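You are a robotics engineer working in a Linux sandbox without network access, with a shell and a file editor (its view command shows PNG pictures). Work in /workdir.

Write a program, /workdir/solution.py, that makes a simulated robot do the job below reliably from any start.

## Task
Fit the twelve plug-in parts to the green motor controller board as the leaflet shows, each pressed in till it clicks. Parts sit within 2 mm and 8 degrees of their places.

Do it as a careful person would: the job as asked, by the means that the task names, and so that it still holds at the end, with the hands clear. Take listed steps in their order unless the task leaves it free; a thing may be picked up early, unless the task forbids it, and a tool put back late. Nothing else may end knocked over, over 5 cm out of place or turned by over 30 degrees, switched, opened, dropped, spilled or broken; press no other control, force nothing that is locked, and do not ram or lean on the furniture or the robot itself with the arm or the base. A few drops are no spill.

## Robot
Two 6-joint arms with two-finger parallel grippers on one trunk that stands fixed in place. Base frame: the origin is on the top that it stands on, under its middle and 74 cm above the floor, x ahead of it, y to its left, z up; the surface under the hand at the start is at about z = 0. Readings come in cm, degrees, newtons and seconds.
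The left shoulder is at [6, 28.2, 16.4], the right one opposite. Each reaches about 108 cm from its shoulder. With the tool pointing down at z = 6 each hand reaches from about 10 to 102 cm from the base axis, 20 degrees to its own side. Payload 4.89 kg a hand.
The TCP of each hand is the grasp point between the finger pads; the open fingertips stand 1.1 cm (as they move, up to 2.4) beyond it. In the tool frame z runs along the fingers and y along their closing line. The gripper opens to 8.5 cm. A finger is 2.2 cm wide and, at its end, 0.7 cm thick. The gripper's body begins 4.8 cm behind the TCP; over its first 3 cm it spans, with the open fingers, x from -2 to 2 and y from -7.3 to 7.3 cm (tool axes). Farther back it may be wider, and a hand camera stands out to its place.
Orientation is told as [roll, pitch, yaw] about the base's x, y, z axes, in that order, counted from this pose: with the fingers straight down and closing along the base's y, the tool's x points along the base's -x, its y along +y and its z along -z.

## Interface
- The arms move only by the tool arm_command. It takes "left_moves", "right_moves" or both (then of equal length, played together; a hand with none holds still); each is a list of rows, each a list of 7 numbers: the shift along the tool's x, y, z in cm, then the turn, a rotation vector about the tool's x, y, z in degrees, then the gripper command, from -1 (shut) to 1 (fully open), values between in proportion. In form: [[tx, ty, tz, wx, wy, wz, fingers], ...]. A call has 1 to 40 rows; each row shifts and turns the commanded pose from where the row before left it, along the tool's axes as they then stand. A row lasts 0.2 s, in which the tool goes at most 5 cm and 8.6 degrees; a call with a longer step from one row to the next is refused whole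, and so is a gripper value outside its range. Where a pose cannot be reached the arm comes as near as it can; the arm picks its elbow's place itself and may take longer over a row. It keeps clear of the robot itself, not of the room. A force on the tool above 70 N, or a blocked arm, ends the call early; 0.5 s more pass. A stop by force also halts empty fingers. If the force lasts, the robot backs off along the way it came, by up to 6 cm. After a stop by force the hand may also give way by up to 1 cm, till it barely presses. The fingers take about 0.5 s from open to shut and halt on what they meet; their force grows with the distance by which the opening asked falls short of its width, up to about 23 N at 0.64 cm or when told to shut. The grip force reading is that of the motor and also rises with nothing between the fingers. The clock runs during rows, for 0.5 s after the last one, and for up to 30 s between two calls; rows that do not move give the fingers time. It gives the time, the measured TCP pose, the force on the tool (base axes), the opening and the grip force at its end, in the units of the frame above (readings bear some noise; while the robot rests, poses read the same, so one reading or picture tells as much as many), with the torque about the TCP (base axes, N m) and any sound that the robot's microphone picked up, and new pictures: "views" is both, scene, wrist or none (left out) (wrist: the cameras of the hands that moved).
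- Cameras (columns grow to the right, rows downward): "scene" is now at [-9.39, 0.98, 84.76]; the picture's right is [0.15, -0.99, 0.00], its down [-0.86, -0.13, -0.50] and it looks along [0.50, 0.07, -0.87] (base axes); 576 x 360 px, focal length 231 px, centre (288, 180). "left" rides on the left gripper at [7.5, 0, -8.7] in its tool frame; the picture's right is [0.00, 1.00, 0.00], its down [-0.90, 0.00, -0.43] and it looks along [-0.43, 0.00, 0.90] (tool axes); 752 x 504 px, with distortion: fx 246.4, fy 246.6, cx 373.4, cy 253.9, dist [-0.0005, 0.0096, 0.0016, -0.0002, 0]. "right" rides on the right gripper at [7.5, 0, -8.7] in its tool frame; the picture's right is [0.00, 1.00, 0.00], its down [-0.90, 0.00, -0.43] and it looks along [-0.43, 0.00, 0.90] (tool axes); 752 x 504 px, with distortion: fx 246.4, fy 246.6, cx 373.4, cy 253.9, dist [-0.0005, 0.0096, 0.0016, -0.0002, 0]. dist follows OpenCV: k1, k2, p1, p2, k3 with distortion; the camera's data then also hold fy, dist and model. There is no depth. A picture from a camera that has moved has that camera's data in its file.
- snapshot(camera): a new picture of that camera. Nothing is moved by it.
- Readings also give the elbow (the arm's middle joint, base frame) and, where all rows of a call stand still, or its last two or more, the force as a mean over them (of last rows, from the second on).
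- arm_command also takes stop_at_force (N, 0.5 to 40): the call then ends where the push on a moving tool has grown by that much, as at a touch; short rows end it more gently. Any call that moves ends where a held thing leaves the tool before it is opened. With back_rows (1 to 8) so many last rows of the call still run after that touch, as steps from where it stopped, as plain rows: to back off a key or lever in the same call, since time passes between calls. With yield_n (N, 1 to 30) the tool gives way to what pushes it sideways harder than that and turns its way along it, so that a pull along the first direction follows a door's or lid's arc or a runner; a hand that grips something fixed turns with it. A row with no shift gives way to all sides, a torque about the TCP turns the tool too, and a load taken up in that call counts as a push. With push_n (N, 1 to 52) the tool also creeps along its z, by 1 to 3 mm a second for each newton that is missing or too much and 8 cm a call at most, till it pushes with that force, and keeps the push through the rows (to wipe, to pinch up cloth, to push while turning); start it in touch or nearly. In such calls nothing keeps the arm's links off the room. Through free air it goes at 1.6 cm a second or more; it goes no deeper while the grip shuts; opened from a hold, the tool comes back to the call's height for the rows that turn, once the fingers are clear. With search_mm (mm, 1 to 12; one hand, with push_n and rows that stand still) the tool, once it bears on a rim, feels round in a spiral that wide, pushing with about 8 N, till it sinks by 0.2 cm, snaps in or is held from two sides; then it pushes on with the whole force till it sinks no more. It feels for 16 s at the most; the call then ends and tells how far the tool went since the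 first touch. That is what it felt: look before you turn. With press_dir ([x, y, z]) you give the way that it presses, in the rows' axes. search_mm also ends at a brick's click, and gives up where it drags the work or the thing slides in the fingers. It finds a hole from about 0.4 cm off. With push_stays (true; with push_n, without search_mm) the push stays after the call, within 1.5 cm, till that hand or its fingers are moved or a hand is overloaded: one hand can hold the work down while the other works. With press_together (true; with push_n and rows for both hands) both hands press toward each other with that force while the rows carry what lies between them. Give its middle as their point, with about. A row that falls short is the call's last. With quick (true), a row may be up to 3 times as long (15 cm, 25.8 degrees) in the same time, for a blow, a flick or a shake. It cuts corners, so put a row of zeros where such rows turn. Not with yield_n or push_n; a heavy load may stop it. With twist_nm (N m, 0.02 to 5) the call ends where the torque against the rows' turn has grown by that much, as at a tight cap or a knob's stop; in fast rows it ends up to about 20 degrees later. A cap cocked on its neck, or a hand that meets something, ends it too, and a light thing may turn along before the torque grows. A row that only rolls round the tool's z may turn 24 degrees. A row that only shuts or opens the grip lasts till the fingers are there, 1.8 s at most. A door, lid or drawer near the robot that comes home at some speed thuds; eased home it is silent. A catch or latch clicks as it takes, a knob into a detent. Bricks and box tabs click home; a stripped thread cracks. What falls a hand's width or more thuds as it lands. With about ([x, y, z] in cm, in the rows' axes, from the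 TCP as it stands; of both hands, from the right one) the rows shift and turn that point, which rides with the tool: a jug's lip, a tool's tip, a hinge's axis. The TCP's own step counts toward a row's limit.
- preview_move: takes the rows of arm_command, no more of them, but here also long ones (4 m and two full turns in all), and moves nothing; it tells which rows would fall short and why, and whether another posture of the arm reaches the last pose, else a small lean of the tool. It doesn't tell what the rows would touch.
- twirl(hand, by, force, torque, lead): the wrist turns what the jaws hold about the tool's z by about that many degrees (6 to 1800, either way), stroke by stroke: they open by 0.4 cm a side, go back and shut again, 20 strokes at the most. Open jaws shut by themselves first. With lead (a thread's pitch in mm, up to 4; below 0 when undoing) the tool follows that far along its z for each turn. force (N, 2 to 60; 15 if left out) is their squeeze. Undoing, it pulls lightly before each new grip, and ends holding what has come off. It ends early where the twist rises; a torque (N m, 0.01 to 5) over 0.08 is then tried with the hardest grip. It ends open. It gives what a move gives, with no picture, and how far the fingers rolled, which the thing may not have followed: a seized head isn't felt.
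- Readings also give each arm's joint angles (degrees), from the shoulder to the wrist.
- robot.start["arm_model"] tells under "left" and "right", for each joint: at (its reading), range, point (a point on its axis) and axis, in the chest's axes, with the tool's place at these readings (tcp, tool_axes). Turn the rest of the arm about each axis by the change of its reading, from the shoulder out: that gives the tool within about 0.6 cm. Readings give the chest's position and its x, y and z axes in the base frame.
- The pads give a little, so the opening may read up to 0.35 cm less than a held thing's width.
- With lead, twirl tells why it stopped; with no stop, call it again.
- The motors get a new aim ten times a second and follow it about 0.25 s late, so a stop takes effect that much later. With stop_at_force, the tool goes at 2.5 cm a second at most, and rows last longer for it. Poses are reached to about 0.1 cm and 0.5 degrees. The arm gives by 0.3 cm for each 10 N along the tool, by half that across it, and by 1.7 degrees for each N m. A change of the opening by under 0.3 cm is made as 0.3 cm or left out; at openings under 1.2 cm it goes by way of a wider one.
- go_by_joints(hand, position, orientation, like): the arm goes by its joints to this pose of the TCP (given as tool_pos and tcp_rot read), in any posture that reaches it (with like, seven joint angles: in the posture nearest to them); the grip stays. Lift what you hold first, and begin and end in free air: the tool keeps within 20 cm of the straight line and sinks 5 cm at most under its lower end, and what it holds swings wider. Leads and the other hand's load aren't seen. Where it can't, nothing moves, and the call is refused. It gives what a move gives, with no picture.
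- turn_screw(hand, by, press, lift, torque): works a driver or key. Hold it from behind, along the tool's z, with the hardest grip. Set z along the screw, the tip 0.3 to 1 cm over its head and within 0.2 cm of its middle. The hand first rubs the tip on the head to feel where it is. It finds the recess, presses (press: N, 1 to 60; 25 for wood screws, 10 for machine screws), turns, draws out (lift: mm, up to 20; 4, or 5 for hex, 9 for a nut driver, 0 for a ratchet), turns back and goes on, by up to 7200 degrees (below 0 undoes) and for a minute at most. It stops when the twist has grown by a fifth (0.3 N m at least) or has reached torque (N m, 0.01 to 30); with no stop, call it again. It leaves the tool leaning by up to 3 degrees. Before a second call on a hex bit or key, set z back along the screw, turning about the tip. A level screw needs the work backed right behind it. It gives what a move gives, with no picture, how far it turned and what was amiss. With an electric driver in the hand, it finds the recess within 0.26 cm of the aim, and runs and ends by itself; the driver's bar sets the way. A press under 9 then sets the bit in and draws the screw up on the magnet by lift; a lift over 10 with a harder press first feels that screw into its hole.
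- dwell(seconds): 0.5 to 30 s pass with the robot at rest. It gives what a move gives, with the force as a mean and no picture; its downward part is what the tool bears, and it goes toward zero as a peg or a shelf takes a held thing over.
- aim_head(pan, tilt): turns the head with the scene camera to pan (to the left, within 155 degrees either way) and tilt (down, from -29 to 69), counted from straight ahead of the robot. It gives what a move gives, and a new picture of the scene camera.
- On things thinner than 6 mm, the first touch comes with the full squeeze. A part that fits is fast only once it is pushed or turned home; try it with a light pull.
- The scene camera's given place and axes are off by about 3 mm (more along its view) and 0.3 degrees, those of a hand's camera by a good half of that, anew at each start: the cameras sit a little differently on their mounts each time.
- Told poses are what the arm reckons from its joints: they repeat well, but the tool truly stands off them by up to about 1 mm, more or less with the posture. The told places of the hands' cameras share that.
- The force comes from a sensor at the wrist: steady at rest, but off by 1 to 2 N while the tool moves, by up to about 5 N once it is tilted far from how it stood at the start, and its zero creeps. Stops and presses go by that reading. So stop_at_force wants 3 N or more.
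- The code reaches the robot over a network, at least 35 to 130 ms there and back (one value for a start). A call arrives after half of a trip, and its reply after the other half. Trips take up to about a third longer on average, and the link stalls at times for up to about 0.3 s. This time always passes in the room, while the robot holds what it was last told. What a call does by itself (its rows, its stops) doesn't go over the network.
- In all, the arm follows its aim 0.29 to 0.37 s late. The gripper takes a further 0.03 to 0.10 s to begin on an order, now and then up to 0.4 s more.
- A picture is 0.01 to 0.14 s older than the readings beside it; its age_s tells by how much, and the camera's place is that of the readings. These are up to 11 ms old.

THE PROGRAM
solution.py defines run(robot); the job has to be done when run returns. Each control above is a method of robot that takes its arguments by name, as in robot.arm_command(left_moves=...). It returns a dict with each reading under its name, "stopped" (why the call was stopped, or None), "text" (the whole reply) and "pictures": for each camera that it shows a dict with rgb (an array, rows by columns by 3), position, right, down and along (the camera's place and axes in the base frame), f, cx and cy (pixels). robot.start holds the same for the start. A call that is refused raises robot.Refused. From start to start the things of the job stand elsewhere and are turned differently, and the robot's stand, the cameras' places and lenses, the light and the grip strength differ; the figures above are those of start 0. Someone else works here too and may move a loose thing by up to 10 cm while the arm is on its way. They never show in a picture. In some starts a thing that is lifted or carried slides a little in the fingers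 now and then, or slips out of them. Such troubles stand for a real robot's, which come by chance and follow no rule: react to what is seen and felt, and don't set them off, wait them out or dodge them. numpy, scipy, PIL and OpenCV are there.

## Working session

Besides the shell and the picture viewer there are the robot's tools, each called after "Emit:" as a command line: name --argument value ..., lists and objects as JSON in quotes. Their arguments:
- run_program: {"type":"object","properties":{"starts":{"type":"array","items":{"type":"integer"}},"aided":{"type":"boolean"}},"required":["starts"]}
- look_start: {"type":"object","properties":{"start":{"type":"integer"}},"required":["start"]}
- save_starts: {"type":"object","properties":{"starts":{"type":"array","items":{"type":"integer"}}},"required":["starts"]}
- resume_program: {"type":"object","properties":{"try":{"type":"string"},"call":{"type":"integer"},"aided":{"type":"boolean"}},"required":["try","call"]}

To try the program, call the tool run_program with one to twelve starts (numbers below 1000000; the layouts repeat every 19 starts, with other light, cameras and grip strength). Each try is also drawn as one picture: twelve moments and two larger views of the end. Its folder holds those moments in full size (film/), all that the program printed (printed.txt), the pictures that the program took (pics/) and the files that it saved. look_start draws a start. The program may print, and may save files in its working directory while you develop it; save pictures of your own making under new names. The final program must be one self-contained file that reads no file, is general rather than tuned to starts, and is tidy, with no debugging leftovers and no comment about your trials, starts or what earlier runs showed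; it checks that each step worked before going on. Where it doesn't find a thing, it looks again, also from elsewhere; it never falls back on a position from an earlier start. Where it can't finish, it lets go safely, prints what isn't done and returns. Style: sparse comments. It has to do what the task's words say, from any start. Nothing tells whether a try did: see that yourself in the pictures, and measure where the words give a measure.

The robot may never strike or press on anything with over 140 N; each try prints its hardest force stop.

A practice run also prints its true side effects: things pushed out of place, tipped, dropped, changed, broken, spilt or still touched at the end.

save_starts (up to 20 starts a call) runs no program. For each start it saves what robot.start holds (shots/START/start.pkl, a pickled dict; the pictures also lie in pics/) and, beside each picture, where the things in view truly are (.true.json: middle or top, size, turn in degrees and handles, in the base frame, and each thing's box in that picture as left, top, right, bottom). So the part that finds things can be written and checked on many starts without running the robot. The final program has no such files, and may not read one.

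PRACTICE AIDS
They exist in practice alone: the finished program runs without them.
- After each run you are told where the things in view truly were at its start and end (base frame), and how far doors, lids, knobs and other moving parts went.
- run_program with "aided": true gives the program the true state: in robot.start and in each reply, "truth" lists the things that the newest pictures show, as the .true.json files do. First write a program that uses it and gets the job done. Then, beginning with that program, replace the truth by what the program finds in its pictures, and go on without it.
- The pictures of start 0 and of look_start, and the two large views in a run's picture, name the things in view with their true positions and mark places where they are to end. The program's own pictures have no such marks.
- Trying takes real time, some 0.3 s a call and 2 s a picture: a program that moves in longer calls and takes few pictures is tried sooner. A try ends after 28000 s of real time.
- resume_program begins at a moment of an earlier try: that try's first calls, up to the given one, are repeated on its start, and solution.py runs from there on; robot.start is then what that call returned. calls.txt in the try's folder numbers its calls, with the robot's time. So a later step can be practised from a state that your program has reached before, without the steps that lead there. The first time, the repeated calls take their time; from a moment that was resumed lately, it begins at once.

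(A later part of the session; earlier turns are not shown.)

```bash
cd /workdir/dev; cat p5_scene.py p6_move.py
```

```text
# ---------------------------------------------------------------- what is known of the table

CELL, LOOSE_HEIGHT, CRUISE = 0.25, 3.5, 4.2
ROWS, COLUMNS = np.arange(-15, 90, CELL), np.arange(-80, 80, CELL)
CELLS = lattice(ROWS, COLUMNS, [0.0])
ROBOT_FEET = Shape([disc(16.4, 0, 22, 'robot', 6, y, 12) for y in (-42, 42)] + [disc(12.6, 0, 9, 'robot', sides=12)], 9)
STAND_LEAN, STAND_DEPTH, STAND_HEIGHT = 27, 19, 27
Sighting = namedtuple('Sighting', 'point areas distance whole')


def cell_of(points):
    i = np.rint((np.nan_to_num(points[..., :2]) - CELLS[0, :2]) / CELL).astype(int)
    return np.clip(i[..., 0], 0, len(ROWS) - 1) * len(COLUMNS) + np.clip(i[..., 1], 0, len(COLUMNS) - 1)


def standing_box(pose, x, y, width, depth, height):
    return pose @ shift(x, y, height / 2), np.array([width, depth, height]) / 2


def wall_at(x):
    return standing_box(np.eye(4), x + 20, 0, 40, 400, 200)


def misfit(kind, sighting):
    weights = np.ones(len(kind.areas))
    weights[:2] = 0.5 if kind.areas[2:].any() else 1.0
    return np.linalg.norm(weights * (np.sqrt(sighting.areas) - np.sqrt(kind.areas))) + 0.7 * (not sighting.whole)


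def blobs(view):
    """The small things that the view shows on the mat."""
    things = cv2.morphologyEx(((view.classes >= PALE) & view.clear).astype(np.uint8), cv2.MORPH_OPEN, np.ones((2, 2)))
    count, labels, stats, centres = cv2.connectedComponentsWithStats(things)
    fringe = cv2.dilate((view.classes > BLACK).astype(np.uint8), np.ones((3, 3))) & (view.classes <= BLACK)
    cut = set(labels[cv2.erode(view.clear.astype(np.uint8), np.ones((5, 5)), borderValue=0) == 0])
    found = []
    for i in np.flatnonzero(stats[1:, 4] >= 12) + 1:
        x, y, width, height = stats[i, :4]
        window = np.s_[y:y + height, x:x + width]
        point, ray = view.on_plane(centres[i:i + 1], 1.0)[0], view.rays(centres[i])
        distance = np.linalg.norm(point - view.eye)
        scale = distance / np.linalg.norm(ray) / view.focal[0]
        pixels = view.classes[window][(labels[window] == i) & (fringe[window] == 0)]
        areas = np.bincount(pixels, minlength=len(CLASSES)) * scale ** 2 / np.linalg.norm(ray)
        if 0.8 < areas.sum() < 50 and max(width, height) * scale < 16 and distance < min(70, 2.4 * view.eye[2]):
            found.append(Sighting(point, np.r_[areas[PALE] + 0.5 * areas[DIM], areas[BLACK] + 0.5 * areas[DIM],
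                                               areas[BLACK + 1:]], distance, i not in cut))
    return found


def board_outline(view):
    """(how far from the board's size, pose) of the green patch that is most like the board."""
    best = 99.0, None
    green = (view.classes == CLASSES.index('green')).astype(np.uint8)
    for contour in cv2.findContours(green, cv2.RETR_EXTERNAL, cv2.CHAIN_APPROX_NONE)[0]:
        (x, y), (width, depth), angle = cv2.minAreaRect(view.on_plane(contour[:, 0], PCB)[:, :2].astype(np.float32))
        error = np.abs(np.sort([width, depth]) - BOARD.size[1::-1]).sum()
        if error < best[0]:
            best = error, shift(x, y) @ turn(Z, angle + 90 * (width < depth))
    return best


def changes(before, view):
    """Where the view differs from an earlier one that was taken from the same place."""
    pixels = lattice(*map(np.arange, view.size[::-1]))[:, ::-1]
    source = before.project(view.on_plane(pixels, RIM)).reshape(*view.size[::-1], 2)
    old, new = (np.log(cv2.GaussianBlur(rgb, (0, 0), 1.0) + 12) for rgb in (sample(before.rgb, source), view.rgb))
    new -= np.median(new - old, (0, 1))

    def tones(image):
        return np.dstack([image[..., 0] - image[..., 1], image[..., 2] - image[..., 1], 0.45 * image.mean(2)])

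    old, new, near = tones(old), tones(new), np.ones((3, 3))
    beyond = np.maximum(np.maximum(new - cv2.dilate(old, near), cv2.erode(old, near) - new), 0)
    mask = cv2.morphologyEx((np.linalg.norm(beyond, axis=2) > 0.15).astype(np.uint8), cv2.MORPH_OPEN, near)
    mask = cv2.morphologyEx(mask, cv2.MORPH_CLOSE, np.ones((7, 7)))
    for contour in cv2.findContours(mask, cv2.RETR_EXTERNAL, cv2.CHAIN_APPROX_SIMPLE)[0]:
        cv2.fillPoly(mask, [contour], 1)
    return cv2.dilate(mask, near) > 0


class Scene:
    """The board, the leaflets' stands, where the mat is bare, and what was seen lying on it."""

    def __init__(self):
        self.free, self.lately, self.ever = np.zeros((3, len(CELLS)), bool)
        self.board = None
        self.fitted, self.sightings = [], []
        self.stands = []
        self.stands_seen = False

    def fixtures(self, fine=False):
        """Boxes round the holder, the board and the fitted parts; if fine, with one for each socket."""
        if self.board is None:
            return []
        sizes = [(0, 0, 26.2, 16.9, 0.5), (9.4, -4.9, 3.2, 4.4, 4), (3.4, -4.8, 0.7, 0.7, 4.4)]
        sizes += [(0, 0, 23, 15, PCB + 0.1), (-11.8, 0, 1.7, 13, RIM), (11.8, 0, 1.7, 13, RIM)] if fine else [
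            (0, 0, 25.2, 15.1, RIM)]
        return ([standing_box(self.board, *size) for size in sizes]
                + [socket.box(self.board) for socket in SOCKETS if fine]
                + [kind.shape.box(self.board @ shift(*place)) for kind, place in self.fitted])

    def room_at(self, points):
        """How far each point is from the fixtures and the stands."""
        return box_rooms(np.reshape(points, (-1, 1, 3)), 0.0, self.fixtures() + self.stands).min(1)

    def slack(self, centres, radii, distances, fine):
        """For each set of balls, the room it has beyond what is needed."""
        slacks = [box_rooms(centres, radii, self.stands).min(1) - (0.0 if fine else 1.0)]
        if self.board is not None:
            slacks.append(box_rooms(centres, radii, self.fixtures(fine)).min(1) - (0.15 if fine else 0.25))
        if distances is not None:
            over = np.maximum(centres[..., 2] - LOOSE_HEIGHT, 0)
            slacks.append((np.hypot(np.maximum(distances[cell_of(centres)], 0), over) - radii).min(1) - 0.25)
        return np.min(slacks, 0)

    def note(self, view, held=()):
        """Takes in a new view. held: the box of what is in the hand."""
        boxes = [(pose, half + 0.4) for pose, half in self.fixtures() + self.stands * self.stands_seen] + list(held)
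        classify(view, lambda rays: strikes(boxes, view.eye, rays) | (ROBOT_FEET.cast(view.eye, rays)[1] >= 0))
        bare = cv2.morphologyEx((view.classes <= SHADE).astype(np.uint8), cv2.MORPH_OPEN, np.ones((5, 5)))
        _, labels, stats, _ = cv2.connectedComponentsWithStats(bare)
        bare = np.r_[False, stats[1:, 4] > 600][labels]

        spread = np.hypot(*(CELLS - view.eye)[:, :2].T) / view.eye[2]
        near = np.flatnonzero(spread < 1.9)
        u = view.project(CELLS[near])
        seen = ((u > 2) & (u < view.size - 3)).all(1) & view.at(view.clear, u)
        mat = view.at(bare, u)
        self.lately[near[seen & mat]] = self.ever[near[seen & mat]] = True
        judged = near[seen & (mat | (spread[near] < 1.2))]
        self.free[judged] = self.lately[judged]

        def outdated(old):
            return (view.sees(old.point, 20)[0] and view.at(view.clear, view.project(old.point))[0]
                    and np.linalg.norm(old.point - view.eye) < min(max(24, old.distance), 1.5 * view.eye[2]))

        self.sightings = [old for old in self.sightings if not outdated(old)] + blobs(view)

    def start_afresh(self):
        """From here on, older views no longer vouch for bare mat."""
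        self.lately[:] = False

    def forget(self, point):
        self.sightings = [s for s in self.sightings if np.linalg.norm((s.point - point)[:2]) > 2.5]

    def assume_stands(self, wall):
        self.stands = [standing_box(np.eye(4), 80, 0, 80, 400, STAND_HEIGHT), wall_at(wall)]

    def find_stands(self):
        """Behind the board the mat ends at the foot of leaning leaflets, which stand against the wall."""
        x, y = self.board[:2, 3]
        unseen = ~self.ever.reshape(len(ROWS), -1)
        solid = cv2.morphologyEx(unseen.astype(np.uint8), cv2.MORPH_OPEN, np.ones((24, 36))) * (ROWS > x + 9)[:, None]
        foot = np.median(ROWS[solid.argmax(0)][np.abs(COLUMNS - y) < 12]) - 0.6
        blocked = np.r_[0, solid[(ROWS > foot + 3) & (ROWS < foot + 7)].mean(0) > 0.7, 0]
        self.stands = [wall_at(foot + STAND_DEPTH)]
        length = STAND_HEIGHT / math.cos(math.radians(STAND_LEAN))
        for first, last in np.flatnonzero(np.diff(blocked)).reshape(-1, 2):
            low, high = COLUMNS[first] - 50 * (first == 0), COLUMNS[last - 1] + 50 * (last == len(COLUMNS))
            face = shift(foot, (low + high) / 2) @ turn(Y, STAND_LEAN)
            self.stands.append(standing_box(face, 9, 0, 18, high - low + 1, length))
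        self.stands_seen = True
        print('foot', foot, [(round(p[1, 3] - h[1]), round(p[1, 3] + h[1])) for p, h in self.stands[1:]])  # dev

    def distances(self, part=None):
        """For each cell, how far it is from the nearest one with something unknown on it, other than the part."""
        free = self.free.copy()
        free |= box_rooms(CELLS[:, None], 0.0, self.fixtures()[:1] + self.stands).min(1) < 0.9
        if part is not None:
            near = np.flatnonzero(np.linalg.norm(CELLS - part.centre, axis=1) < 8)
            box = [part.box(0.3)]
            behind = [strikes(box, view.eye, CELLS[near] - view.eye) for view in part.views]
            unseen = [~view.at(view.clear, view.project(CELLS[near])) for view in part.views]
            free[near] |= np.all(np.logical_or(behind, unseen), 0) & np.any(behind, 0)
        free = cv2.morphologyEx(free.reshape(len(ROWS), -1).astype(np.uint8), cv2.MORPH_CLOSE, np.ones((2, 2)))
        return cv2.distanceTransform(free, cv2.DIST_L2, 5).ravel() * CELL - CELL / 2

    def solids(self):
        """The solids of the board and of the fitted parts, in the board's frame."""
        return BOARD.solids + [(outline + at[:2], low + at[2], high + at[2], paint)
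                               for kind, at in self.fitted for outline, low, high, paint in kind.shape.solids]

    def stray(self, kind, pairs):
        """The pose of a part that lies loose on the board or against it, from (earlier view, view) pairs; or None."""
        views = [view for _, view in pairs]
        masks = [changes(before, view) & ~(view.clear & (view.classes <= SHADE)) for before, view in pairs]
        scenery, local = Shape(self.solids(), 99), inv(self.board)

        def hidden_from(eye, rays):
            return scenery.cast(apply(local, eye), rays @ local[:3, :3].T)[0]

        points = apply(self.board, lattice(np.arange(-14, 14, 0.2), np.arange(-9.4, 9.5, 0.2), np.arange(0.8, 7, 0.2)))
        points = points[sum(view.at(mask, view.project(points)) for view, mask in zip(views, masks)) >= 2]
        depth, count = np.zeros((2, len(points)))
        for view, mask in zip(views, masks):
            inside = ndimage.distance_transform_edt(mask) - ndimage.distance_transform_edt(~mask)
            seen = view.sees(points) & (hidden_from(view.eye, points - view.eye) > 1)
            scale = (points - view.eye) @ view.camera[:3, 2] / view.focal[0]
            depth += seen * np.clip(view.at(inside, view.project(points)) * scale, -0.5, 1.5)
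            count += seen
        depth /= np.maximum(count, 3)
        print('  stray depth', depth.max(initial=0).round(2))  # dev
        if depth.max(initial=0) < 0.22:
            return None
        pose, match = fit_outline(kind, views, masks, points[depth > 0.9 * depth.max()].mean(0), hidden_from)
        print('  stray', apply(pose, kind.shape.middle).round(2), 'up', pose[2, :3].round(2), round(match, 2))  # dev
        return pose if match > 0.6 and apply(pose, kind.shape.corners)[:, 2].min() > -0.6 else None

# ---------------------------------------------------------------- getting about

PARKINGS = (-60, -110, -150, -15, 30)
CLOSE_LOOKS = ((-6, 5.8, 1.5), (0, 8, 1.5), (-25, 8.5, 0), (0, 12, 0), (-30, 16, -4))
WIDE_LOOKS = ((0, 15, 3), (0, 21, 3), (-25, 18, -5))


def parked(angle):
    return np.array([angle, -25.0, 98.0, 73.0, 90.0, 0.0])


def raised(pose, height):
    return shift(z=max(0.0, height - pose[2, 3])) @ pose


def stretch(hand, poses):
    return np.abs(np.linalg.norm(np.array(poses)[:, :3, 3] - arm_base(hand), axis=1) - 42) / 12


def with_load(balls, points):
    return np.vstack([balls, np.column_stack([points, np.zeros(len(points))])])


def lowest(pose, balls):
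    return (apply(pose, balls[:, :3])[:, 2] - balls[:, 3]).min()


def above(pose, balls):
    """The pose lifted till the balls are clear of whatever may lie on the table."""
    return shift(z=max(0.0, CRUISE - lowest(pose, balls))) @ pose


class Pilot:
    """Plans and makes moves that keep clear of the robot and of what is known of the table."""

    def __init__(self, rig, scene):
        self.rig, self.scene = rig, scene
        self.hand = HANDS[1]

    def parking_for(self, hand, poses):
        """The parking angle of the other arm that gives these poses room, the present one if it will do."""
        joints = inverse(hand, poses)
        now = self.rig.joints(other(hand))[0]
        angles = sorted(PARKINGS, key=lambda a: (abs(a - now) > 3, PARKINGS.index(a)))
        rooms = [min(body_room(hand, joints, parked(a)).min(), 4.0) for a in angles]
        return angles[int(np.argmax(rooms))], max(rooms)

    def slack(self, hand, poses, balls, distances=None, fine=False):
        """For each pose, the room it has beyond what is needed; with distances, also to loose things."""
        joints = inverse(hand, poses)
        centres, radii = place_balls(hand, np.array(poses), joints, balls)
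        return np.minimum(body_room(hand, joints, None) - 1.2, self.scene.slack(centres, radii, distances, fine))

    def effort(self, hand, poses):
        """How awkward it is to bring this hand to each pose."""
        joints = inverse(hand, poses)
        return np.nan_to_num(np.abs(joints - self.rig.joints(hand)).max(1) / 90 + np.abs(joints[:, 5]) / 250
                             + stretch(hand, poses) + (hand != self.hand), nan=99)

    def route(self, hand, goal, load=()):
        """A way to the goal: up, across and down. load holds the points of what is carried (tool frame)."""
        rig, scene = self.rig, self.scene
        start, boxes = rig.aim[hand], scene.stands + scene.fixtures()
        balls = with_load(hand_balls(rig.opening(hand)), np.reshape(load, (-1, 3)))
        wanted = np.r_[0.3, CRUISE - 0.1, [3.0] * len(scene.stands), [0.7] * (len(boxes) - len(scene.stands))]

        def rooms(poses):
            joints = inverse(hand, poses)
            if not np.abs(np.diff(joints, axis=0)).max(initial=0) < 40:
                return np.full(len(wanted), -99.0)
            centres, radii = place_balls(hand, np.array(poses), joints, balls)
            return np.r_[body_room(hand, joints, rig.joints(other(hand))).min(), (centres[..., 2] - radii).min(),
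                         box_rooms(centres, radii, boxes).min(0)]

        needed = np.minimum(np.minimum(rooms([start]), rooms([goal])) - 0.15, wanted)
        hubs = [None] + [arm_base(hand) + reach * np.array([math.cos(a), SIDE[hand] * math.sin(a), 0])
                         for reach, a in ((40, 0.9), (33, 0.5), (45, 1.2), (33, 0.0), (26, 0.8))]
        low = min(start[2, 3], goal[2, 3])
        for lift, hub in itertools.product((0, 0.7, 1.5, 2.5, 4, 6, 9, 13, 20, 30), hubs):
            if hub is not None and lift not in (1.5, 4, 13, 30):
                continue
            stops = [raised(start, low + lift), raised(goal, low + lift)]
            if hub is not None:
                stops.insert(1, tool_pose(hub + (low + lift) * Z, heading(hub - arm_base(hand))))
            for way in (swing, lambda _, a, b: line(a, b, 3.0)):
                across = [stops[0]] + [pose for a, b in zip(stops, stops[1:]) for pose in way(hand, a, b)]
                path = line(start, stops[0]) + across[1:] + line(stops[-1], goal)
                if (rooms([start] + path) >= needed).all():
                    room = rooms(across)
                    if room[1] >= wanted[1] and (room[2:] >= 0.7).all() and rig.allows(hand, path):
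                        return path
        return None

    def go(self, hand, goal, load=()):
        path = self.route(hand, goal, load)
        if path is None:
            return False
        if len(load):
            path = [pose for a, b in zip([self.rig.aim[hand]] + path, path) for pose in line(a, b, 1.8)]
        self.rig.move(hand, path)
        return True

    def park(self, hand, angle=PARKINGS[0]):
        if np.abs(self.rig.joints(hand) - parked(angle)).max() < 3:
            return True
        return self.go(hand, forward(hand, parked(angle))[0][0])

    def make_way(self, hand, poses, empty=True):
        """Parks the other arm where it leaves room for these poses."""
        angle, room = self.parking_for(hand, poses)
        self.hand = hand
        return room > 0.8 and (self.park(other(hand), angle)
                               or (empty and self.park(hand) and self.park(other(hand), angle)))

    def bring(self, hand, pose, opening, then=()):
        """Brings an empty hand to the pose, with room to go on to the poses in then. Returns whether it could."""
        if not self.make_way(hand, [pose, *then]):
            return False
        if opening < self.rig.asked[hand] - 0.01:
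            if self.rig.aim[hand][2, 3] < CRUISE + 2.5:
                self.rig.move(hand, [raised(self.rig.aim[hand], CRUISE + 2.5)])
            self.rig.fingers(hand, opening)
        if not self.go(hand, pose):
            return False
        if opening > self.rig.asked[hand] + 0.01:
            self.rig.fingers(hand, opening)
        return True

    def look(self, hand, held=()):
        view = self.rig.look(hand)
        self.scene.note(view, held)
        return view

    def look_at(self, point, taken=(), stances=CLOSE_LOOKS):
        """Takes a view of the point, from another side than the views already taken."""
        poses = [shift(point[0], point[1], point[2] - 1 + height) @ turn(Z, yaw) @ tool_pose((past, 0, 0), 0, pitch)
                 for pitch, height, past in stances for yaw in range(-180, 180, 20)]
        eyes = np.array([apply(pose, (7.5, 0, -8.7)) for pose in poses])
        cost = np.repeat(np.arange(len(stances)), 18) + sum(
            8 * np.maximum(unit((eyes - point)[:, :2]) @ unit((view.eye - point)[:2]) + 0.2, 0) for view in taken)
        if self.scene.board is not None and point[2] < PCB:
            cost = cost + [3 * strikes(self.scene.fixtures(), eye, (point * (1, 1, 0) - eye)[None])[0] for eye in eyes]
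        options = [(c, hand, pose) for hand in HANDS for c, slack, pose in zip(
            cost + self.effort(hand, poses), self.slack(hand, poses, hand_balls(OPEN)), poses) if slack > 0.6]
        for _, hand, pose in sorted(options, key=lambda option: option[0])[:40]:
            if self.bring(hand, pose, OPEN):
                return self.look(hand)
        raise Trouble('found no place to look from')
```

```bash
cd /workdir/dev; cat p7_grasp.py
```

```text
# ---------------------------------------------------------------- grips and places

PLAY, RELEASE, MOST_TILT = 1.1, 0.7, 56
# tool: its pose in the part's frame. up: the part's direction that is to point up when it is put down; None: fit it.
Grip = namedtuple('Grip', 'hand tool width up')


class Part:
    """A part as it was seen lying."""

    def __init__(self, kind, pose, views):
        self.kind, self.pose, self.views = kind, pose, views

    @property
    def centre(self):
        return apply(self.pose, self.kind.shape.middle)

    @property
    def up(self):
        return self.pose[2, :3]

    def box(self, pad):
        return self.kind.shape.box(self.pose, pad)


def pinch(tip, closing, along, width):
    return frame(np.cross(closing, along), closing, along, tip - along * finger_reach(width))


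def fitting_grips(kind):
    """(rank, tool pose, width) of the grips from straight above with which the part can be fitted."""
    axes = [(rank, twin[:3, :3] @ axis * side, width, tip) for rank, (axis, width, tip) in enumerate(kind.holds)
            for side in (1, -1) for twin in (kind.symmetry[:12:2] if len(kind.symmetry) > 2 else kind.symmetry[:1])]
    return [(rank, pinch(np.array(tip), axis, -Z, width), width) for rank, axis, width, tip in axes]


def turning_grips(kind, up):
    """(cost, tool pose, width, new up) of grips that let the part be put down more upright, or at least elsewhere."""
    corners, body = kind.shape.corners, Shape(kind.shape.solids[:1]).middle
    lean = angle_between(up, Z)
    axes = [X, Y] if abs(up[2]) > 0.97 else [unit(np.cross(up, Z))] + [Z] * int(abs(up[2]) < 0.1)
    grips = []
    for closing in [side * axis for axis in axes for side in (1, -1)]:
        level = unit(up - closing * (up @ closing))
        extent = corners @ closing
        centre = body + closing * ((extent.max() + extent.min()) / 2 - body @ closing)
        turns = [0.0]
        for goal in kind.firm_ups:
            by = math.degrees(math.atan2(np.cross(level, goal) @ closing, level @ goal))
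            if abs(goal @ closing) < 0.15 and angle_between(goal, Z) < lean - 15 and 0 < by < 126:
                turns += [round(min(by, most)) for most in (105, 110)]
        for by, tilt in itertools.product(set(turns), (0, 20, 35, 45, 55)):
            if abs(tilt - by) > MOST_TILT:
                continue
            along, new_up = (turn(closing, a)[:3, :3] @ level * s for a, s in ((tilt, -1), (by, 1)))
            tip = centre + 0.6 * along
            for side, slant in [(level, tilt), (new_up, tilt - by)] * 4:
                height = 1.1 * abs(math.sin(math.radians(slant))) + 0.2 + (corners @ side).min()
                tip = tip + side * max(0.0, height - tip @ side)
            width = np.ptp(extent)
            if width > OPEN - 0.6 or (tip - centre) @ along < -0.65:
                continue
            tool, balls = pinch(tip, closing, along, width), hand_balls(width)
            if (apply(tool, balls[:, :3]) @ new_up - balls[:, 3]).min() > (corners @ new_up).min() + 0.1:
                cost = angle_between(new_up, Z) / 8 + (abs(tilt - by / 2 - 2) + (by == 0) * tilt / 2) / 25
                grips.append((cost, tool, width, new_up))
    return grips


def snatching_grips(kind, up):
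    """(cost, tool pose, width, opening) of grips that merely take hold of a part, however it lies."""
    shape, closings, grips = kind.shape, [], []
    for axis in [twin[:3, 0] for twin in kind.symmetry[:12:3]] + [Z] if len(kind.symmetry) > 2 else (X, Y, Z):
        slope, flat = abs(90 - angle_between(axis, up)), unit(axis - up * (axis @ up))
        closings += [(0.0, axis), (slope / 24, unit(axis + flat))] * (12 < slope < 46)
        closings += [((slope + abs(yaw)) / 12, turn(up, yaw)[:3, :3] @ flat) for yaw in (0, 20, -20, 40, -40)
                     if slope < 46]
    for (skew, closing), tilt in itertools.product(closings, (0, 25, -25)):
        along = turn(closing, tilt)[:3, :3] @ unit(closing * (closing @ up) - up)
        basis = frame(np.cross(closing, along), closing, along, shape.middle)
        x, y, z = apply(inv(basis), shape.points).T
        for aside, depth in itertools.product(np.linspace(-1, 1, 7) * (0.2 + np.ptp(x) / 2),
                                              np.arange(z.max(), z.min() + 0.45, -0.3)):
            held = y[(np.abs(x - aside) < 0.9) & (z < depth - 0.25)]
            near = y[(np.abs(x - aside) < 1.4) & (z < depth + 0.2)]
            if len(held) < 10 or np.ptp(held) < 0.6:
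                continue
            width, span = np.ptp(held), np.ptp(near)
            cost = skew + span - 0.6 * width + abs(aside) + 3 * max(0.6 - depth, 0) + abs(tilt) / 30
            tool = basis @ shift(aside, near.min() + span / 2, depth - finger_reach(width))
            grips += [(cost - 1.5 * play, tool, width, span + play) for play in (0.4, 0.8, 1.4) if span + play < OPEN]
    return grips


def drawn_back(pose, height):
    """The pose that much higher, shifted in the plane of the pads."""
    way = Z - pose[:3, 1] * pose[2, 1]
    return shift(*way * height / way[2]) @ pose


def spread(width):
    return min(width + PLAY, OPEN)


class Planner:
    """Chooses how to take a part, and where to put it down."""

    def __init__(self, pilot):
        self.pilot, self.scene = pilot, pilot.scene
        self.dead_ends = []

    def open_spots(self, hand, kind, origin, distances, count=14):
        """(cost, point) of some bare places where this hand works with ease, near the origin if it can be."""
        steps = np.arange(-45, 46, 2.5)
        points = lattice(steps, steps, [0.0]) + origin * (1, 1, 0)
        room = np.minimum(distances[cell_of(points)], self.scene.room_at(points))
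        for sighting in self.scene.sightings:
            if np.linalg.norm((sighting.point - origin)[:2]) > 2.5:
                room = np.minimum(room, np.linalg.norm((points - sighting.point)[:, :2], axis=1) - 1)
        room -= np.linalg.norm(kind.shape.size[:2]) / 2
        reach = np.linalg.norm(points - arm_base(hand), axis=1)
        cost = (np.linalg.norm((points - origin)[:, :2], axis=1) / 6 + 0.7 * np.maximum(4.5 - room, 0)
                + np.maximum(np.abs(reach - 45) - 15, 0) / 3 + np.maximum(22 - points[:, 0], 0) / 2)
        spots = []
        for i in np.argsort(cost):
            if room[i] > 1.8 and all(np.linalg.norm(points[i] - p) > 2 + len(spots) / 2 for _, p in spots):
                spots.append((cost[i], points[i]))
                if len(spots) == count:
                    break
        return spots

    def set_downs(self, kind, grip, spots, distances, seat=None):
        """The tool poses with which to put the gripped part on one of the spots, best first.

        With a seat, only those after which the part can be taken as it is needed next.
        """
        x = unit(np.cross(X if abs(grip.up[0]) < 0.9 else Y, grip.up))
        pose = inv(frame(x, np.cross(grip.up, x), grip.up, kind.shape.middle))
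        tool, bottom = pose @ grip.tool, apply(pose, kind.shape.corners)[:, 2].min()
        height = max(-bottom, 0.1 - lowest(tool, hand_balls(grip.width)))
        if not spots or height + bottom > 0.5:
            return []
        poses = np.array([shift(*point + height * Z) @ turn(Z, yaw) @ tool
                          for _, point in spots for yaw in range(0, 360, 30)])
        slack = self.pilot.slack(grip.hand, poses, hand_balls(spread(grip.width)), distances)
        cost = np.repeat([c for c, _ in spots], 12) + self.pilot.effort(grip.hand, poses) + np.maximum(1.5 - slack, 0)
        if seat is not None:
            cost += self.cost_to_go_on(kind, poses @ inv(grip.tool), distances, seat)
        return [poses[i] for i in np.argsort(cost) if slack[i] > 0 and cost[i] < np.inf]

    def cost_to_go_on(self, kind, poses, distances, seat):
        """For each of some like poses of a part, how awkward its best useful grip is; infinite if none has room."""
        up = poses[0][2, :3]
        if up[2] > 0.97:
            grips = [Grip(hand, tool, width, None) for hand in HANDS for _, tool, width in fitting_grips(kind)]
            grips = [grip for grip in grips if self.fits_with(kind, grip, seat)]
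        else:
            useful = sorted((g for g in turning_grips(kind, up) if g[3][2] > up[2] + 0.1), key=lambda g: g[0])
            grips = [Grip(hand, *g[1:]) for hand in HANDS for g in useful[:4]]
        cost = np.full(len(poses), np.inf if grips else 0.0)
        for hand, tool, width, _ in grips:
            room = np.minimum(self.pilot.slack(hand, poses @ tool, hand_balls(spread(width)), distances) - 0.3,
                              body_room(hand, inverse(hand, poses @ tool), parked(PARKINGS[0])) - 2)
            cost = np.minimum(cost, np.where(room > 0, np.maximum(1.5 - room, 0) + stretch(hand, poses) / 2, np.inf))
        for end in self.dead_ends:
            cost += [(1.5 + 6 * kind.alike(pose, end)) * (gap(pose, end)[0] < 7) for pose in poses]
        return cost

    def fits_with(self, kind, grip, seat):
        """Whether the hand, gripping so, has room at the part's seat."""
        poses = [shift(z=lift) @ seat @ grip.tool for lift in (0, 2.5)]
        balls = hand_balls(grip.width + RELEASE)
        return (self.pilot.slack(grip.hand, poses, balls, fine=True).min() > -0.1
                and self.pilot.parking_for(grip.hand, poses)[1] > 1.2)

    def grips(self, part, seat):
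        """The grips that have room, best first."""
        kind, pilot, distances = part.kind, self.pilot, self.scene.distances(part)
        shapes = turning_grips(kind, part.up)
        if part.up[2] > 0.97:
            shapes = [(20 + c, *rest) for c, *rest in shapes] + [
                (2 * rank + extra, tool, width, up) for rank, tool, width in fitting_grips(kind)
                for extra, up in ((0, None), (15, Z))]
        options = []
        for hand, (cost, tool, width, up) in itertools.product(HANDS, shapes):
            pose, balls = part.pose @ tool, hand_balls(spread(width))
            slack = pilot.slack(hand, [pose, above(pose, balls)], balls, distances).min()
            if slack > 0:
                cost += pilot.effort(hand, [pose])[0] + 2 * max(0.0, 0.8 - slack)
                options.append((cost, Grip(hand, tool, width, up)))
        spots = {hand: self.open_spots(hand, kind, part.centre, distances) for hand in HANDS}
        for _, grip in sorted(options, key=lambda option: option[0]):
            if pilot.parking_for(grip.hand, [part.pose @ grip.tool])[1] > 1.2 and (
                    self.fits_with(kind, grip, seat) if grip.up is None
                    else self.set_downs(kind, grip, spots[grip.hand], distances, seat)):
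                yield grip

    def snatches(self, part, distances):
        """(grip, opening) of the grips with room that merely take hold of the part, best first."""
        shapes = snatching_grips(part.kind, part.up)
        corners = lattice((-1.1, 0, 1.1), (-1, 1), (1,))
        tips = np.array([apply(part.pose @ tool, corners * (1, opening / 2 + 0.75, finger_reach(opening)))
                         for _, tool, _, opening in shapes])
        shapes = list(itertools.compress(shapes, self.scene.slack(tips, 0.0, distances, True) > -0.1))
        options = []
        for hand, flip in itertools.product(HANDS, (np.eye(4), turn(Z, 180)) * bool(shapes)):
            efforts = self.pilot.effort(hand, [part.pose @ tool @ flip for _, tool, _, _ in shapes])
            options += [(cost + 0.3 * effort, Grip(hand, tool @ flip, width, None), opening)
                        for effort, (cost, tool, width, opening) in zip(efforts, shapes) if effort < 50]
        for _, grip, opening in sorted(options, key=lambda option: option[0])[:3000]:
            pose = part.pose @ grip.tool
            balls = np.vstack([hand_balls(opening), hand_balls(grip.width)])
            if self.pilot.slack(grip.hand, line(drawn_back(pose, 3), pose), balls, distances, fine=True).min() > -0.1:
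                yield grip, opening
```

```bash
cd /workdir/dev; cat p8_job.py p9_dev.py d1.py build.py ed.py
```

```text
# ---------------------------------------------------------------- the job

PRESS, HARD_PRESS = 34.0, 45.0
BOARD_LOOKS = ((-10, 10, -3), (-5, 12, 0), (-20, 14, -3))
Record = namedtuple('Record', 'hand parking view')


class Lost(Trouble):
    """A part is nowhere to be seen."""


class Job:
    def __init__(self, robot):
        self.rig, self.scene = Rig(robot), Scene()
        self.pilot = Pilot(self.rig, self.scene)
        self.planner = Planner(self.pilot)
        self.plan = plan_of_assembly()
        self.kinds = list(dict.fromkeys(kind for kind, _, _ in self.plan))
        self.grip = self.picked = self.last_seen = None
        self.records, self.missed = [], []
        self.board_in_doubt = False

    # ---- getting to know the table

    def survey(self):
        rig, scene, pilot = self.rig, self.scene, self.pilot
        for hand in HANDS:
            rig.move(hand, [raised(rig.aim[hand], STAND_HEIGHT + 6)])
        for hand in HANDS * 2:
            centres, radii = place_balls(hand, rig.aim[hand][None], rig.joints(hand), hand_balls(OPEN))
            scene.assume_stands(max(54, (centres[..., 0] + radii).max() + 1))
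            pilot.park(hand)
        views = []
        for stances in (((30, 40, 0, -12), (28, 14, 0, -8), (26, 14, -140, 0), (32, 28, 170, 0)),
                        ((38, 4, -30, 0), (38, 25, 40, 0), (20, 20, 20, -15))):
            for hand, (x, y, yaw, pitch) in itertools.product(HANDS, stances):
                side = -SIDE[hand]
                if pilot.bring(hand, tool_pose((x, side * y, STAND_HEIGHT + 5), side * yaw, pitch), OPEN):
                    views.append(pilot.look(hand))
            error, board = min(map(board_outline, views), key=lambda found: found[0], default=(99, None))
            if error < 3:
                break
        else:
            raise Trouble('the board was not found')
        scene.board = board
        scene.find_stands()
        self.measure_board()
        scene.sightings = []
        for view in views:
            scene.note(view)
        self.records = self.view_board()

    def measure_board(self):
        """Finds the board's pose, and how each hand's camera sits on its mount, from close views."""
        rig, scene = self.rig, self.scene
        shots = []
        for hand in HANDS[::-1]:
            for height, yaw, back in ((15, 0, 0), (10, 90, 0), (10, -90, 0), (10, 0, 2), (13, 150, 3)):
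                pose = tool_pose(scene.board[:3, 3] + (-back, 0, height), yaw)
                if self.pilot.slack(hand, [pose], hand_balls(OPEN))[0] > 1.5 and self.pilot.bring(hand, pose, OPEN):
                    shots.append((hand, self.pilot.look(hand)))
        if not shots:
            raise Trouble('the board cannot be looked at')
        views = [view for _, view in shots]

        def attempt(rough):
            def board(v):
                return rough @ nudge([*v[:3], 0, 0, v[3]])

            def place(v, i):
                mount = v[4:16].reshape(2, 6)[HANDS.index(shots[i][0])]
                return inv(views[i].camera @ nudge(mount) @ shift(*v[16 + 3 * i:19 + 3 * i])) @ board(v)

            sigma = [0.5, 0.5, 0.03, 2] + [0.2, 0.2, 0.2, 0.25, 0.25, 0.25] * 2 + [0.03] * 3 * len(views)
            v, support = fit_edges(BOARD, views, place, sigma, (8, 8, 6, 4, 3, 2, 2, 1.5))
            return support, board(v), v[4:16].reshape(2, 6)

        support, scene.board, mounts = max((attempt(scene.board @ turn(Z, a)) for a in (0, 180)), key=lambda a: a[0])
        print('board', len(shots), round(support, 2), scene.board[:3, 3].round(2), round(heading(scene.board[:3, 0]), 2), mounts.round(2).tolist())  # dev
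        if support < 0.25:
            raise Trouble('the board was not made out')
        rig.mount = {hand: nudge(mount) for hand, mount in zip(HANDS, mounts)}

    def view_board(self):
        """Records of how the whole board looks from four sides."""
        pilot, records = self.pilot, []
        for _ in range(4):
            view = pilot.look_at(self.scene.board[:3, 3] + RIM * Z, [record.view for record in records], BOARD_LOOKS)
            records.append(Record(pilot.hand, self.rig.joints(other(pilot.hand))[0], view))
        return records

    # ---- finding a part

    def likeliest(self, kind, tried, limit):
        def cost(sighting):
            aside = np.linalg.norm(sighting.point - self.scene.board[:3, 3])
            rival = min(misfit(k, sighting) for k in self.kinds)
            return (misfit(kind, sighting) / math.sqrt(kind.areas.sum()) + 0.5 * (misfit(kind, sighting) - rival)
                    + max(0.0, aside - 50) / 15 + (self.scene.room_at(sighting.point)[0] < 0.7) * 0.3)

        fresh = [s for s in self.scene.sightings if all(np.linalg.norm(s.point - point) > 2 for point in tried)]
        best = min(fresh, key=cost, default=None)
        return best if best is not None and cost(best) < limit else None

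    def glance(self, point):
        self.scene.start_afresh()
        with contextlib.suppress(Trouble):
            self.pilot.look_at(np.r_[point[:2], 1.0], stances=WIDE_LOOKS)

    def locate(self, kind):
        """Examines the likely things in turn; where none is the part, looks about, farther and farther."""
        tried = []
        vantages = lattice([8, 22, 36, 50], self.scene.board[1, 3] + np.arange(-40, 41, 20), [1.0])
        start = self.last_seen
        for count in range(len(vantages) + 2):
            if count == 1:
                start = self.last_seen
                self.glance(start)
            elif count > 1:
                self.glance(sorted(vantages, key=lambda point: np.linalg.norm(point - start))[count - 2])
            while sighting := self.likeliest(kind, tried, min(0.6 + 0.05 * count, 1.2)):
                tried.append(sighting.point)
                if len(tried) == 1:
                    self.last_seen = sighting.point
                part = self.examine(kind, sighting.point)
                if part:
                    self.last_seen = part.centre
                    return part
        raise Lost(f'no {kind.name} was found')

    def examine(self, kind, point):
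        """Looks at a thing from several sides till its pose is plain. None if it is not of this kind, or gone."""
        views, part = [], None
        self.scene.start_afresh()
        for _ in range(5):
            try:
                view = self.pilot.look_at(point, views)
            except Trouble:
                return part
            near = [s for s in blobs(view) if np.linalg.norm(s.point - point) < 2.2]
            if near and not views:
                point = min(near, key=lambda s: misfit(kind, s)).point
            views.append(view)
            pose, margin = recognise(kind, views, point)
            print('  look', self.pilot.hand, point.round(1), 'up', pose[2, :3].round(1), 'margin', round(margin, 1), [round(share(kind, [v], pose), 2) for v in views])  # dev
            keep('look', kind, views, pose)  # dev
            part = Part(kind, pose, views)
            if share(kind, views, pose) < 0.4 or self.scene.room_at(part.centre)[0] < 0.0:
                return None
            if len(views) == 1 and not kind.areas[2:].any():
                rivals = [k for k in self.kinds if k is not kind and not k.areas[2:].any()]
                if any(agreement(k, views, recognise(k, views, point)[0])[0] > agreement(kind, views, pose)[0] + 0.4
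                       for k in rivals):
                    return None
            point = part.centre
            if len(views) > 1 and margin > 0.7 * math.sqrt(kind.areas.sum()):
                break
        return part

    # ---- holding a part

    def pick(self, part, seat):
        """Takes the part with the best grip that can be reached, and lifts it. Returns whether there was one."""
        rig, pilot, kind = self.rig, self.pilot, part.kind
        for grip in itertools.islice(self.planner.grips(part, seat), 12):
            hand, opening, pose = grip.hand, spread(grip.width), part.pose @ grip.tool
            hover = above(pose, hand_balls(opening))
            onward = [pose] + ([seat @ grip.tool] if grip.up is None else [])
            if pilot.parking_for(hand, onward)[1] < 1.2:
                onward = [pose]
            if pilot.bring(hand, hover, opening, onward) and rig.allows(hand, line(hover, pose)):
                break
        else:
            return False
        view = pilot.look(hand)
        settled, support = settle(kind, [view], part.pose)
        print('  pick', hand, 'tilt', round(angle_between(pose[:3, 2], -Z)), 'w', round(grip.width, 2), 'to', grip.up if grip.up is None else grip.up.round(1), 'share', round(share(kind, [view], part.pose), 2), 'support', round(support, 2), 'gap', np.round(gap(settled, part.pose, kind.shape.middle), 2))  # dev
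        keep('pick', kind, [view], settled)  # dev
        if gap(settled, part.pose, kind.shape.middle)[0] > 0.35 or share(kind, [view], settled) + support < 0.3:
            raise Trouble(f'the {kind.name} has moved')
        if grip.up is not None and grip.up[2] < part.up[2] + 0.1:
            self.planner.dead_ends.append(part.pose)
        part.views.append(view)
        part.pose = settle(kind, part.views, part.pose)[0]
        self.reach_down(hand, part.pose @ grip.tool, 0.1)
        miss = (inv(part.pose @ grip.tool) @ rig.tool(hand))[:3, 3]
        self.picked = grip.tool @ shift(miss[0], 0, miss[2])
        self.grip = grip._replace(tool=self.picked)
        rig.fingers(hand, 0)
        self.check_hold(kind)
        self.scene.forget(part.centre)
        self.lift(kind)
        self.sight_held(kind)
        return True

    def reach_down(self, hand, pose, leeway):
        """Lowers the open fingers round a part. They may touch something within the leeway of the pose."""
        rig = self.rig
        rig.move(hand, [drawn_back(pose, rig.aim[hand][2, 3] - pose[2, 3])])
        if rig.feel(hand, (pose - rig.aim[hand])[:3, 3], 6, 0.4):
            if rig.aim[hand][2, 3] > pose[2, 3] + leeway:
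                raise Trouble('the fingers met something on the way down')
            rig.move(hand, [drawn_back(rig.aim[hand], 0.12)])
        rig.rest(hand)

    def lift(self, kind):
        hand = self.grip.hand
        self.rig.move(hand, line(self.rig.aim[hand], above(self.rig.aim[hand], self.laden(kind)), 1.0))

    def check_hold(self, kind):
        if not -0.4 < self.rig.opening(self.grip.hand) - self.grip.width < 0.25:
            print('  width', self.rig.opening(self.grip.hand), round(self.grip.width, 2))  # dev
            raise Trouble(f'the {kind.name} is not in the fingers as it should be')

    def load(self, kind):
        return apply(inv(self.grip.tool), kind.shape.corners)

    def laden(self, kind):
        return with_load(hand_balls(self.grip.width), self.load(kind))

    def sight_held(self, kind):
        """Looks how the part sits in the fingers. Returns the view."""
        hand = self.grip.hand
        view = self.pilot.look(hand, [kind.shape.box(self.rig.aim[hand] @ inv(self.grip.tool), 0.8)])
        self.check_hold(kind)
        pose = pose_in_hand(kind, view, view.tool @ inv(self.picked))
        keep('held', kind, [view], (pose, view.tool @ inv(self.picked), true_held(self.rig, kind, view, view.tool @ inv(self.picked))))  # dev
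        self.grip = self.grip._replace(tool=inv(pose) @ view.tool)
        return view

    def put_down(self, kind, distances, seat=None, blind=False):
        """Sets the held part on a bare spot, turned as the grip intends or else as it hangs.

        blind: how it sits in the fingers is a guess.
        """
        rig, pilot, hand = self.rig, self.pilot, self.grip.hand
        spots = self.planner.open_spots(hand, kind, rig.aim[hand][:3, 3], distances)
        hanging = -self.grip.tool[:3, 2]
        rests = sorted(kind.firm_ups, key=lambda up: -up @ hanging)
        ups = [hanging] if blind else [self.grip.up] * (self.grip.up is not None) + rests[:2] + [hanging]
        taken = []
        for up, onward in itertools.product(ups, (seat, None)):
            for pose in self.planner.set_downs(kind, self.grip._replace(up=up), spots, distances, onward)[:30]:
                hover = shift(z=1.5 * blind) @ above(pose, self.laden(kind))
                if not (all(gap(pose, other_pose)[0] > 5 for other_pose in taken)
                        and pilot.make_way(hand, [hover, pose], empty=False)
                        and pilot.go(hand, hover, self.load(kind)) and rig.allows(hand, line(hover, pose))):
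                    continue
                if not blind:
                    self.sight_held(kind)
                    pose = level(kind, rig.aim[hand] @ inv(self.grip.tool), up) @ self.grip.tool
                    pose = shift(z=max(0.0, 0.1 - lowest(pose, hand_balls(self.grip.width)))) @ pose
                    rig.move(hand, [raised(pose, hover[2, 3])])
                floor = pose[2, 3] - (lowest(pose, hand_balls(self.grip.width)) if blind else 0.25)
                if rig.feel(hand, (0, 0, pose[2, 3] + 0.8 - rig.aim[hand][2, 3]), 4, 0.15 if blind else 0.4):
                    if not blind and len(taken) < 2:
                        taken.append(pose)
                        self.lift(kind)
                        continue
                else:
                    rig.feel(hand, (0, 0, floor - rig.aim[hand][2, 3]), 3.5)
                self.last_seen = apply(rig.tool(hand) @ inv(self.grip.tool), kind.shape.middle)
                print('  put', self.last_seen.round(2), 'tilt', round(angle_between(pose[:3, 2], -Z)), 'dz', (rig.tool(hand)[2, 3] - pose[2, 3]).round(2))  # dev
                self.let_go(PLAY + blind)
                self.scene.sightings.append(Sighting(self.last_seen, kind.areas, 0.0, True))
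                return
        raise Trouble(f'found no place to put the {kind.name} down')

    def let_go(self, play=PLAY):
        hand, self.grip = self.pilot.hand, None
        self.rig.fingers(hand, self.rig.opening(hand) + play)
        self.rig.move(hand, [shift(z=0.3) @ above(self.rig.aim[hand], hand_balls(self.rig.asked[hand]))])

    # ---- mishaps

    def recover(self, kind):
        """After a step that failed, gets the hand empty and clear."""
        rig, hand = self.rig, self.pilot.hand
        if self.grip is None:
            rig.move(hand, [above(rig.aim[hand], hand_balls(rig.opening(hand)))])
            return
        self.board_in_doubt = True
        if rig.opening(hand) > 0.3 and lowest(rig.aim[hand], hand_balls(self.grip.width)) > 1.5:
            self.lift(kind)
            self.put_down(kind, self.scene.distances(), blind=True)
        else:
            self.last_seen = rig.aim[hand][:3, 3] * (1, 1, 0) + Z
            self.let_go()
            self.glance(self.last_seen)

    def stray_on_board(self, kind):
        """The part, if it lies loose on the board or against it; found by what has changed since the records."""
        pilot, pairs = self.pilot, []
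        for hand, parking, before in self.records:
            pilot.make_way(hand, [before.tool])
            pilot.park(other(hand), parking)
            if pilot.bring(hand, before.tool, OPEN):
                pairs.append((before, pilot.look(hand)))
        keep('pairs', kind, [view for pair in pairs for view in pair], (self.scene.board, [(k.name, p) for k, p in self.scene.fitted], self.rig.state.get('truth')))  # dev
        pose = self.scene.stray(kind, pairs) if len(pairs) > 1 else None
        return None if pose is None else Part(kind, pose, [view for _, view in pairs])

    def snatch(self, part):
        """Moves a part that no proper grip can reach to the open mat."""
        rig, pilot, kind = self.rig, self.pilot, part.kind
        distances = self.scene.distances(part)
        for grip, opening in itertools.islice(self.planner.snatches(part, distances), 200):
            hand, pose = grip.hand, part.pose @ grip.tool
            hover = drawn_back(pose, max(3, CRUISE - lowest(pose, hand_balls(opening))))
            if (all(gap(pose, old)[0] > 0.6 or 25 < gap(pose, old)[1] < 155 for old in self.missed)
                    and pilot.bring(hand, hover, opening, [pose]) and rig.allows(hand, line(hover, pose))):
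                break
        else:
            self.missed = []
            raise Trouble(f'no way to take the {kind.name}')
        print('  snatch', hand, pose[:3, 3].round(1), 'w', round(grip.width, 1), round(opening, 1), 'tilt', round(angle_between(pose[:3, 2], -Z)), 'tip', (apply(pose, (0, 0, finger_reach(grip.width))) - part.centre).round(1))  # dev
        self.missed.append(pose)
        self.reach_down(hand, pose, 0.8)
        rig.fingers(hand, 0)
        print('  snatched', rig.opening(hand))  # dev
        self.grip = Grip(hand, inv(part.pose) @ rig.aim[hand], rig.opening(hand), None)
        if rig.opening(hand) < 0.3 or rig.tug(hand):
            self.let_go(opening - rig.opening(hand))
            raise Trouble(f'the {kind.name} did not come away')
        rig.move(hand, line(rig.aim[hand], shift(z=2) @ above(rig.aim[hand], self.laden(kind)), 1.0))
        self.scene.forget(part.centre)
        self.put_down(kind, distances, blind=True)
        self.missed = []

    # ---- fitting a part

    def seat_seen(self, view, place, kind):
        """The part's seat as this view shows it, from the edges of the board round about."""
        nearby = Shape([solid for solid in self.scene.solids()
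                        if solid[3] == 'board' or np.linalg.norm(solid[0].mean(0) - place[:2]) < 9], 0.15)
        view = copy.copy(view)
        view.blockers = [kind.shape.box(view.tool @ inv(self.grip.tool), 0.12)]
        seat = self.scene.board @ shift(*place)
        v, support = fit_edges(nearby, [view], lambda v, _: inv(view.camera) @ seat @ nudge(v) @ shift(*-place),
                               [0.1, 0.1, 0.05, 0.1, 0.1, 0.3])
        print('  seat', v.round(2), round(support, 2))  # dev
        return seat @ nudge(v) if support > 0.15 else seat

    def insert(self, kind, place):
        """Lines the held part up with its socket and presses it in till it clicks."""
        rig, pilot, hand = self.rig, self.pilot, self.grip.hand
        seat = self.scene.board @ shift(*place)
        entry = (4.4 if kind.seat > RIM else RIM) - kind.seat
        hover = shift(z=max(entry + 1.0, CRUISE + 0.1 - kind.seat)) @ seat @ self.grip.tool
        if not (pilot.make_way(hand, [hover, seat @ self.grip.tool], empty=False)
                and pilot.go(hand, hover, self.load(kind))):
            raise Trouble(f'no way to bring the {kind.name} to its socket')

        def offset():
            return (inv(seat) @ rig.tool(hand) @ inv(self.grip.tool))[:3, 3]

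        for twist in (0, 1.5):
            for _ in range(2):
                seat = self.seat_seen(self.sight_held(kind), place, kind)
                if not self.planner.fits_with(kind, self.grip, seat):
                    raise Trouble(f'the {kind.name} has slid too far in the fingers')
                rig.home_in(hand, shift(z=entry + 0.7) @ seat @ turn(Z, twist) @ self.grip.tool)
            print('  ready', offset().round(2))  # dev
            rig.heard = ''
            rig.feel(hand, (0, 0, -entry - 0.9), 4)
            print('  in', offset().round(2), rig.heard)  # dev
            clicked = rig.clicked() or rig.press(hand, PRESS, search_mm=3)
            print('  pressed', offset().round(2))  # dev
            for force in (PRESS, HARD_PRESS):
                if not clicked and offset()[2] < 0.35:
                    clicked = rig.press(hand, force)
                    print('  pressed', offset().round(2))  # dev
            if clicked or rig.tug(hand) and offset()[2] < 0.4:
                self.let_go(RELEASE)
                return
            print('!no click', kind.name)  # dev
            rig.move(hand, [shift(z=max(0.0, entry + 1.0 - offset()[2])) @ rig.aim[hand]])
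        raise Trouble(f'the {kind.name} did not go in')

    def is_seated(self, kind, place, views):
        seat = self.scene.board @ shift(*place)
        pose, support = settle(kind, views, seat, (0.15, 0.15, 0.15, 2, 2, 2))
        distance, angle = gap(pose, seat, kind.shape.middle)
        print('  seated', apply(inv(seat) @ pose, kind.shape.middle).round(2) - kind.shape.middle.round(2), round(angle, 1), 'support', round(support, 2), 'share', round(share(kind, views, pose), 2))  # dev
        keep('seated', kind, views, pose)  # dev
        return distance < 0.4 and angle < 8 and share(kind, views, pose) > 0.1

    def advance(self, kind, place):
        """Takes the part one step nearer to its seat. Returns whether it is in."""
        seat = self.scene.board @ shift(*place)
        if self.board_in_doubt:
            if part := self.stray_on_board(kind):
                self.snatch(part)
                return False
            self.board_in_doubt = False
        part = self.locate(kind)
        distances = self.scene.distances(part)
        if not self.pick(part, seat):
            self.snatch(part)
        elif self.grip.up is not None:
            self.put_down(kind, distances, seat)
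        else:
            self.insert(kind, place)
            records = self.view_board()
            if self.is_seated(kind, place, [record.view for record in records]):
                self.scene.fitted.append((kind, place))
                self.records = records
                return True
            print('!not seated', kind.name)  # dev
            self.board_in_doubt = True
        return False

    def assemble(self, kind, place):
        """Finds a part, stands it up and fits it, through any mishaps. Returns whether it is in."""
        self.last_seen, self.missed, self.planner.dead_ends = self.scene.board[:3, 3] + Z, [], []
        upset, searches = False, 0
        for _ in range(45):
            try:
                if upset:
                    self.recover(kind)
                upset = False
                if self.advance(kind, place):
                    return True
            except Lost:
                print('!lost', kind.name)  # dev
                searches, self.board_in_doubt = searches + 1, True
                if searches == 2:
                    break
            except Trouble as trouble:
                print('!' + str(trouble))  # dev
                upset = True
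        self.board_in_doubt = False
        self.empty_hand(kind)
        return False

    def empty_hand(self, kind):
        with contextlib.suppress(Trouble):
            self.recover(kind)
        if self.grip is not None:
            with contextlib.suppress(Trouble):
                self.rig.feel(self.grip.hand, (0, 0, -self.rig.aim[self.grip.hand][2, 3]), 4, 0.15)
                self.let_go()


def run(robot):
    job = Job(robot)
    try:
        job.survey()
    except Trouble as trouble:
        print(f'Nothing is fitted: {trouble}.')
        return
    left = []
    for kind, x, y in job.plan:
        print(kind.name, job.rig.state['time_s'])  # dev
        if not job.assemble(kind, np.array([x, y, kind.seat])):
            left.append(kind.name)
    with contextlib.suppress(Trouble):
        job.pilot.park(job.pilot.hand)
    print('Not fitted: ' + ', '.join(left) if left else 'All twelve parts are fitted.')


# ---- dev only
KEPT = []


def keep(tag, kind, views, pose):
    KEPT.append((tag, kind.name if kind else None, [v.source for v in views], pose))


def true_held(rig, kind, view, pose):
    c = apply(pose, kind.shape.middle)
    ts = [t for t in rig.state.get('truth') or [] if 'centre' in t and np.linalg.norm(t['centre'] - c) < 1.5]
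    if not ts:
        return None
    t = min(ts, key=lambda t: np.linalg.norm(t['centre'] - c))
    d = t['centre'] - c
    print('  true tool', (d @ view.tool[:3, :3]).round(2), 'base', d.round(2), 'tilt', t.get('tilt'), 'expected', round(angle_between(pose[:3, 2], Z)), 'yaw', round(wrap(t['yaw'] - heading(pose[:3, 0]))))
    return t


class Counting:
    def __init__(self, robot):
        self.robot, self.count, self.start, self.Refused = robot, 0, robot.start, robot.Refused

    def __getattr__(self, name):
        def call(**kw):
            self.count += 1
            return getattr(self.robot, name)(**kw)
        return call


real_run = run


def run(robot):
    import pickle, time, builtins
    np.set_printoptions(suppress=True, legacy='1.25', linewidth=200)
    robot = Counting(robot)
    log = open('log.txt', 'w')
    def say(*a):
        builtins.print(robot.count, *a, file=log, flush=True)
    globals()['print'] = say
    try:
        real_run(robot)
    finally:
        pickle.dump(KEPT, open('kept.pkl', 'wb'))
        say('cpu', round(time.process_time()))
        builtins.print(' | '.join(l.strip()[:70] for l in open('log.txt') if l.split()[1][:1] == '!' or 'fitted' in l or 'All twelve' in l)[-700:])
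# dev hook: drop each part over the board once or twice
_insert = Job.insert
DROPS = {}
RNG = np.random.default_rng()


def dropping(self, kind, place):
    key = tuple(place)
    DROPS[key] = DROPS.get(key, 0) + 1
    if DROPS[key] > 1:
        return _insert(self, kind, place)
    hand = self.grip.hand
    for _ in range(20):
        at = place[:2] + RNG.normal(size=2) * (0.3 if RNG.random() < 0.25 else 4)
        at = np.clip(at, (-12, -8), (12, 8))
        hover = self.scene.board @ shift(*at, RNG.uniform(5.2, 6.6)) @ turn(Z, RNG.normal() * 20) @ self.grip.tool
        if self.pilot.slack(hand, [hover], self.laden(kind))[0] > 0.5 and self.pilot.make_way(hand, [hover], empty=False) and self.pilot.go(hand, hover, self.load(kind)):
            break
    self.rig.fingers(hand, self.rig.opening(hand) + 1.2)
    self.rig.fingers(hand, 0)
    raise Trouble('DROP ' + kind.name + str(at.round(1)))


Job.insert = dropping
import sys,re
final='final' in sys.argv
files=['p0_geo','p1_shape','p2_view','p3_kin','p4_rig','p5_parts','p5_scene','p6_move','p7_grasp','p8_job']+([] if final else ['p9_dev']+sys.argv[1:])
src='\n\n'.join(open(f'/workdir/dev/{f}.py').read().strip('\n')+'\n' for f in files)
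if final:
    src=''.join(l for l in src.splitlines(True) if not l.rstrip().endswith('# dev'))
src=re.sub(r'\n{4,}','\n\n\n',src)
open('/workdir/solution.py','w').write(src); compile(src,'s','exec'); print(len(src.splitlines()),'lines')
def sub(f,a,b,cnt=1):
    s=open(f).read(); assert s.count(a)>=1,(f,a); open(f,'w').write(s.replace(a,b,cnt))
def between(f,a,b,new):
    s=open(f).read(); i=s.index(a); j=s.index(b,i) if b else len(s); open(f,'w').write(s[:i]+new+s[j:])
```

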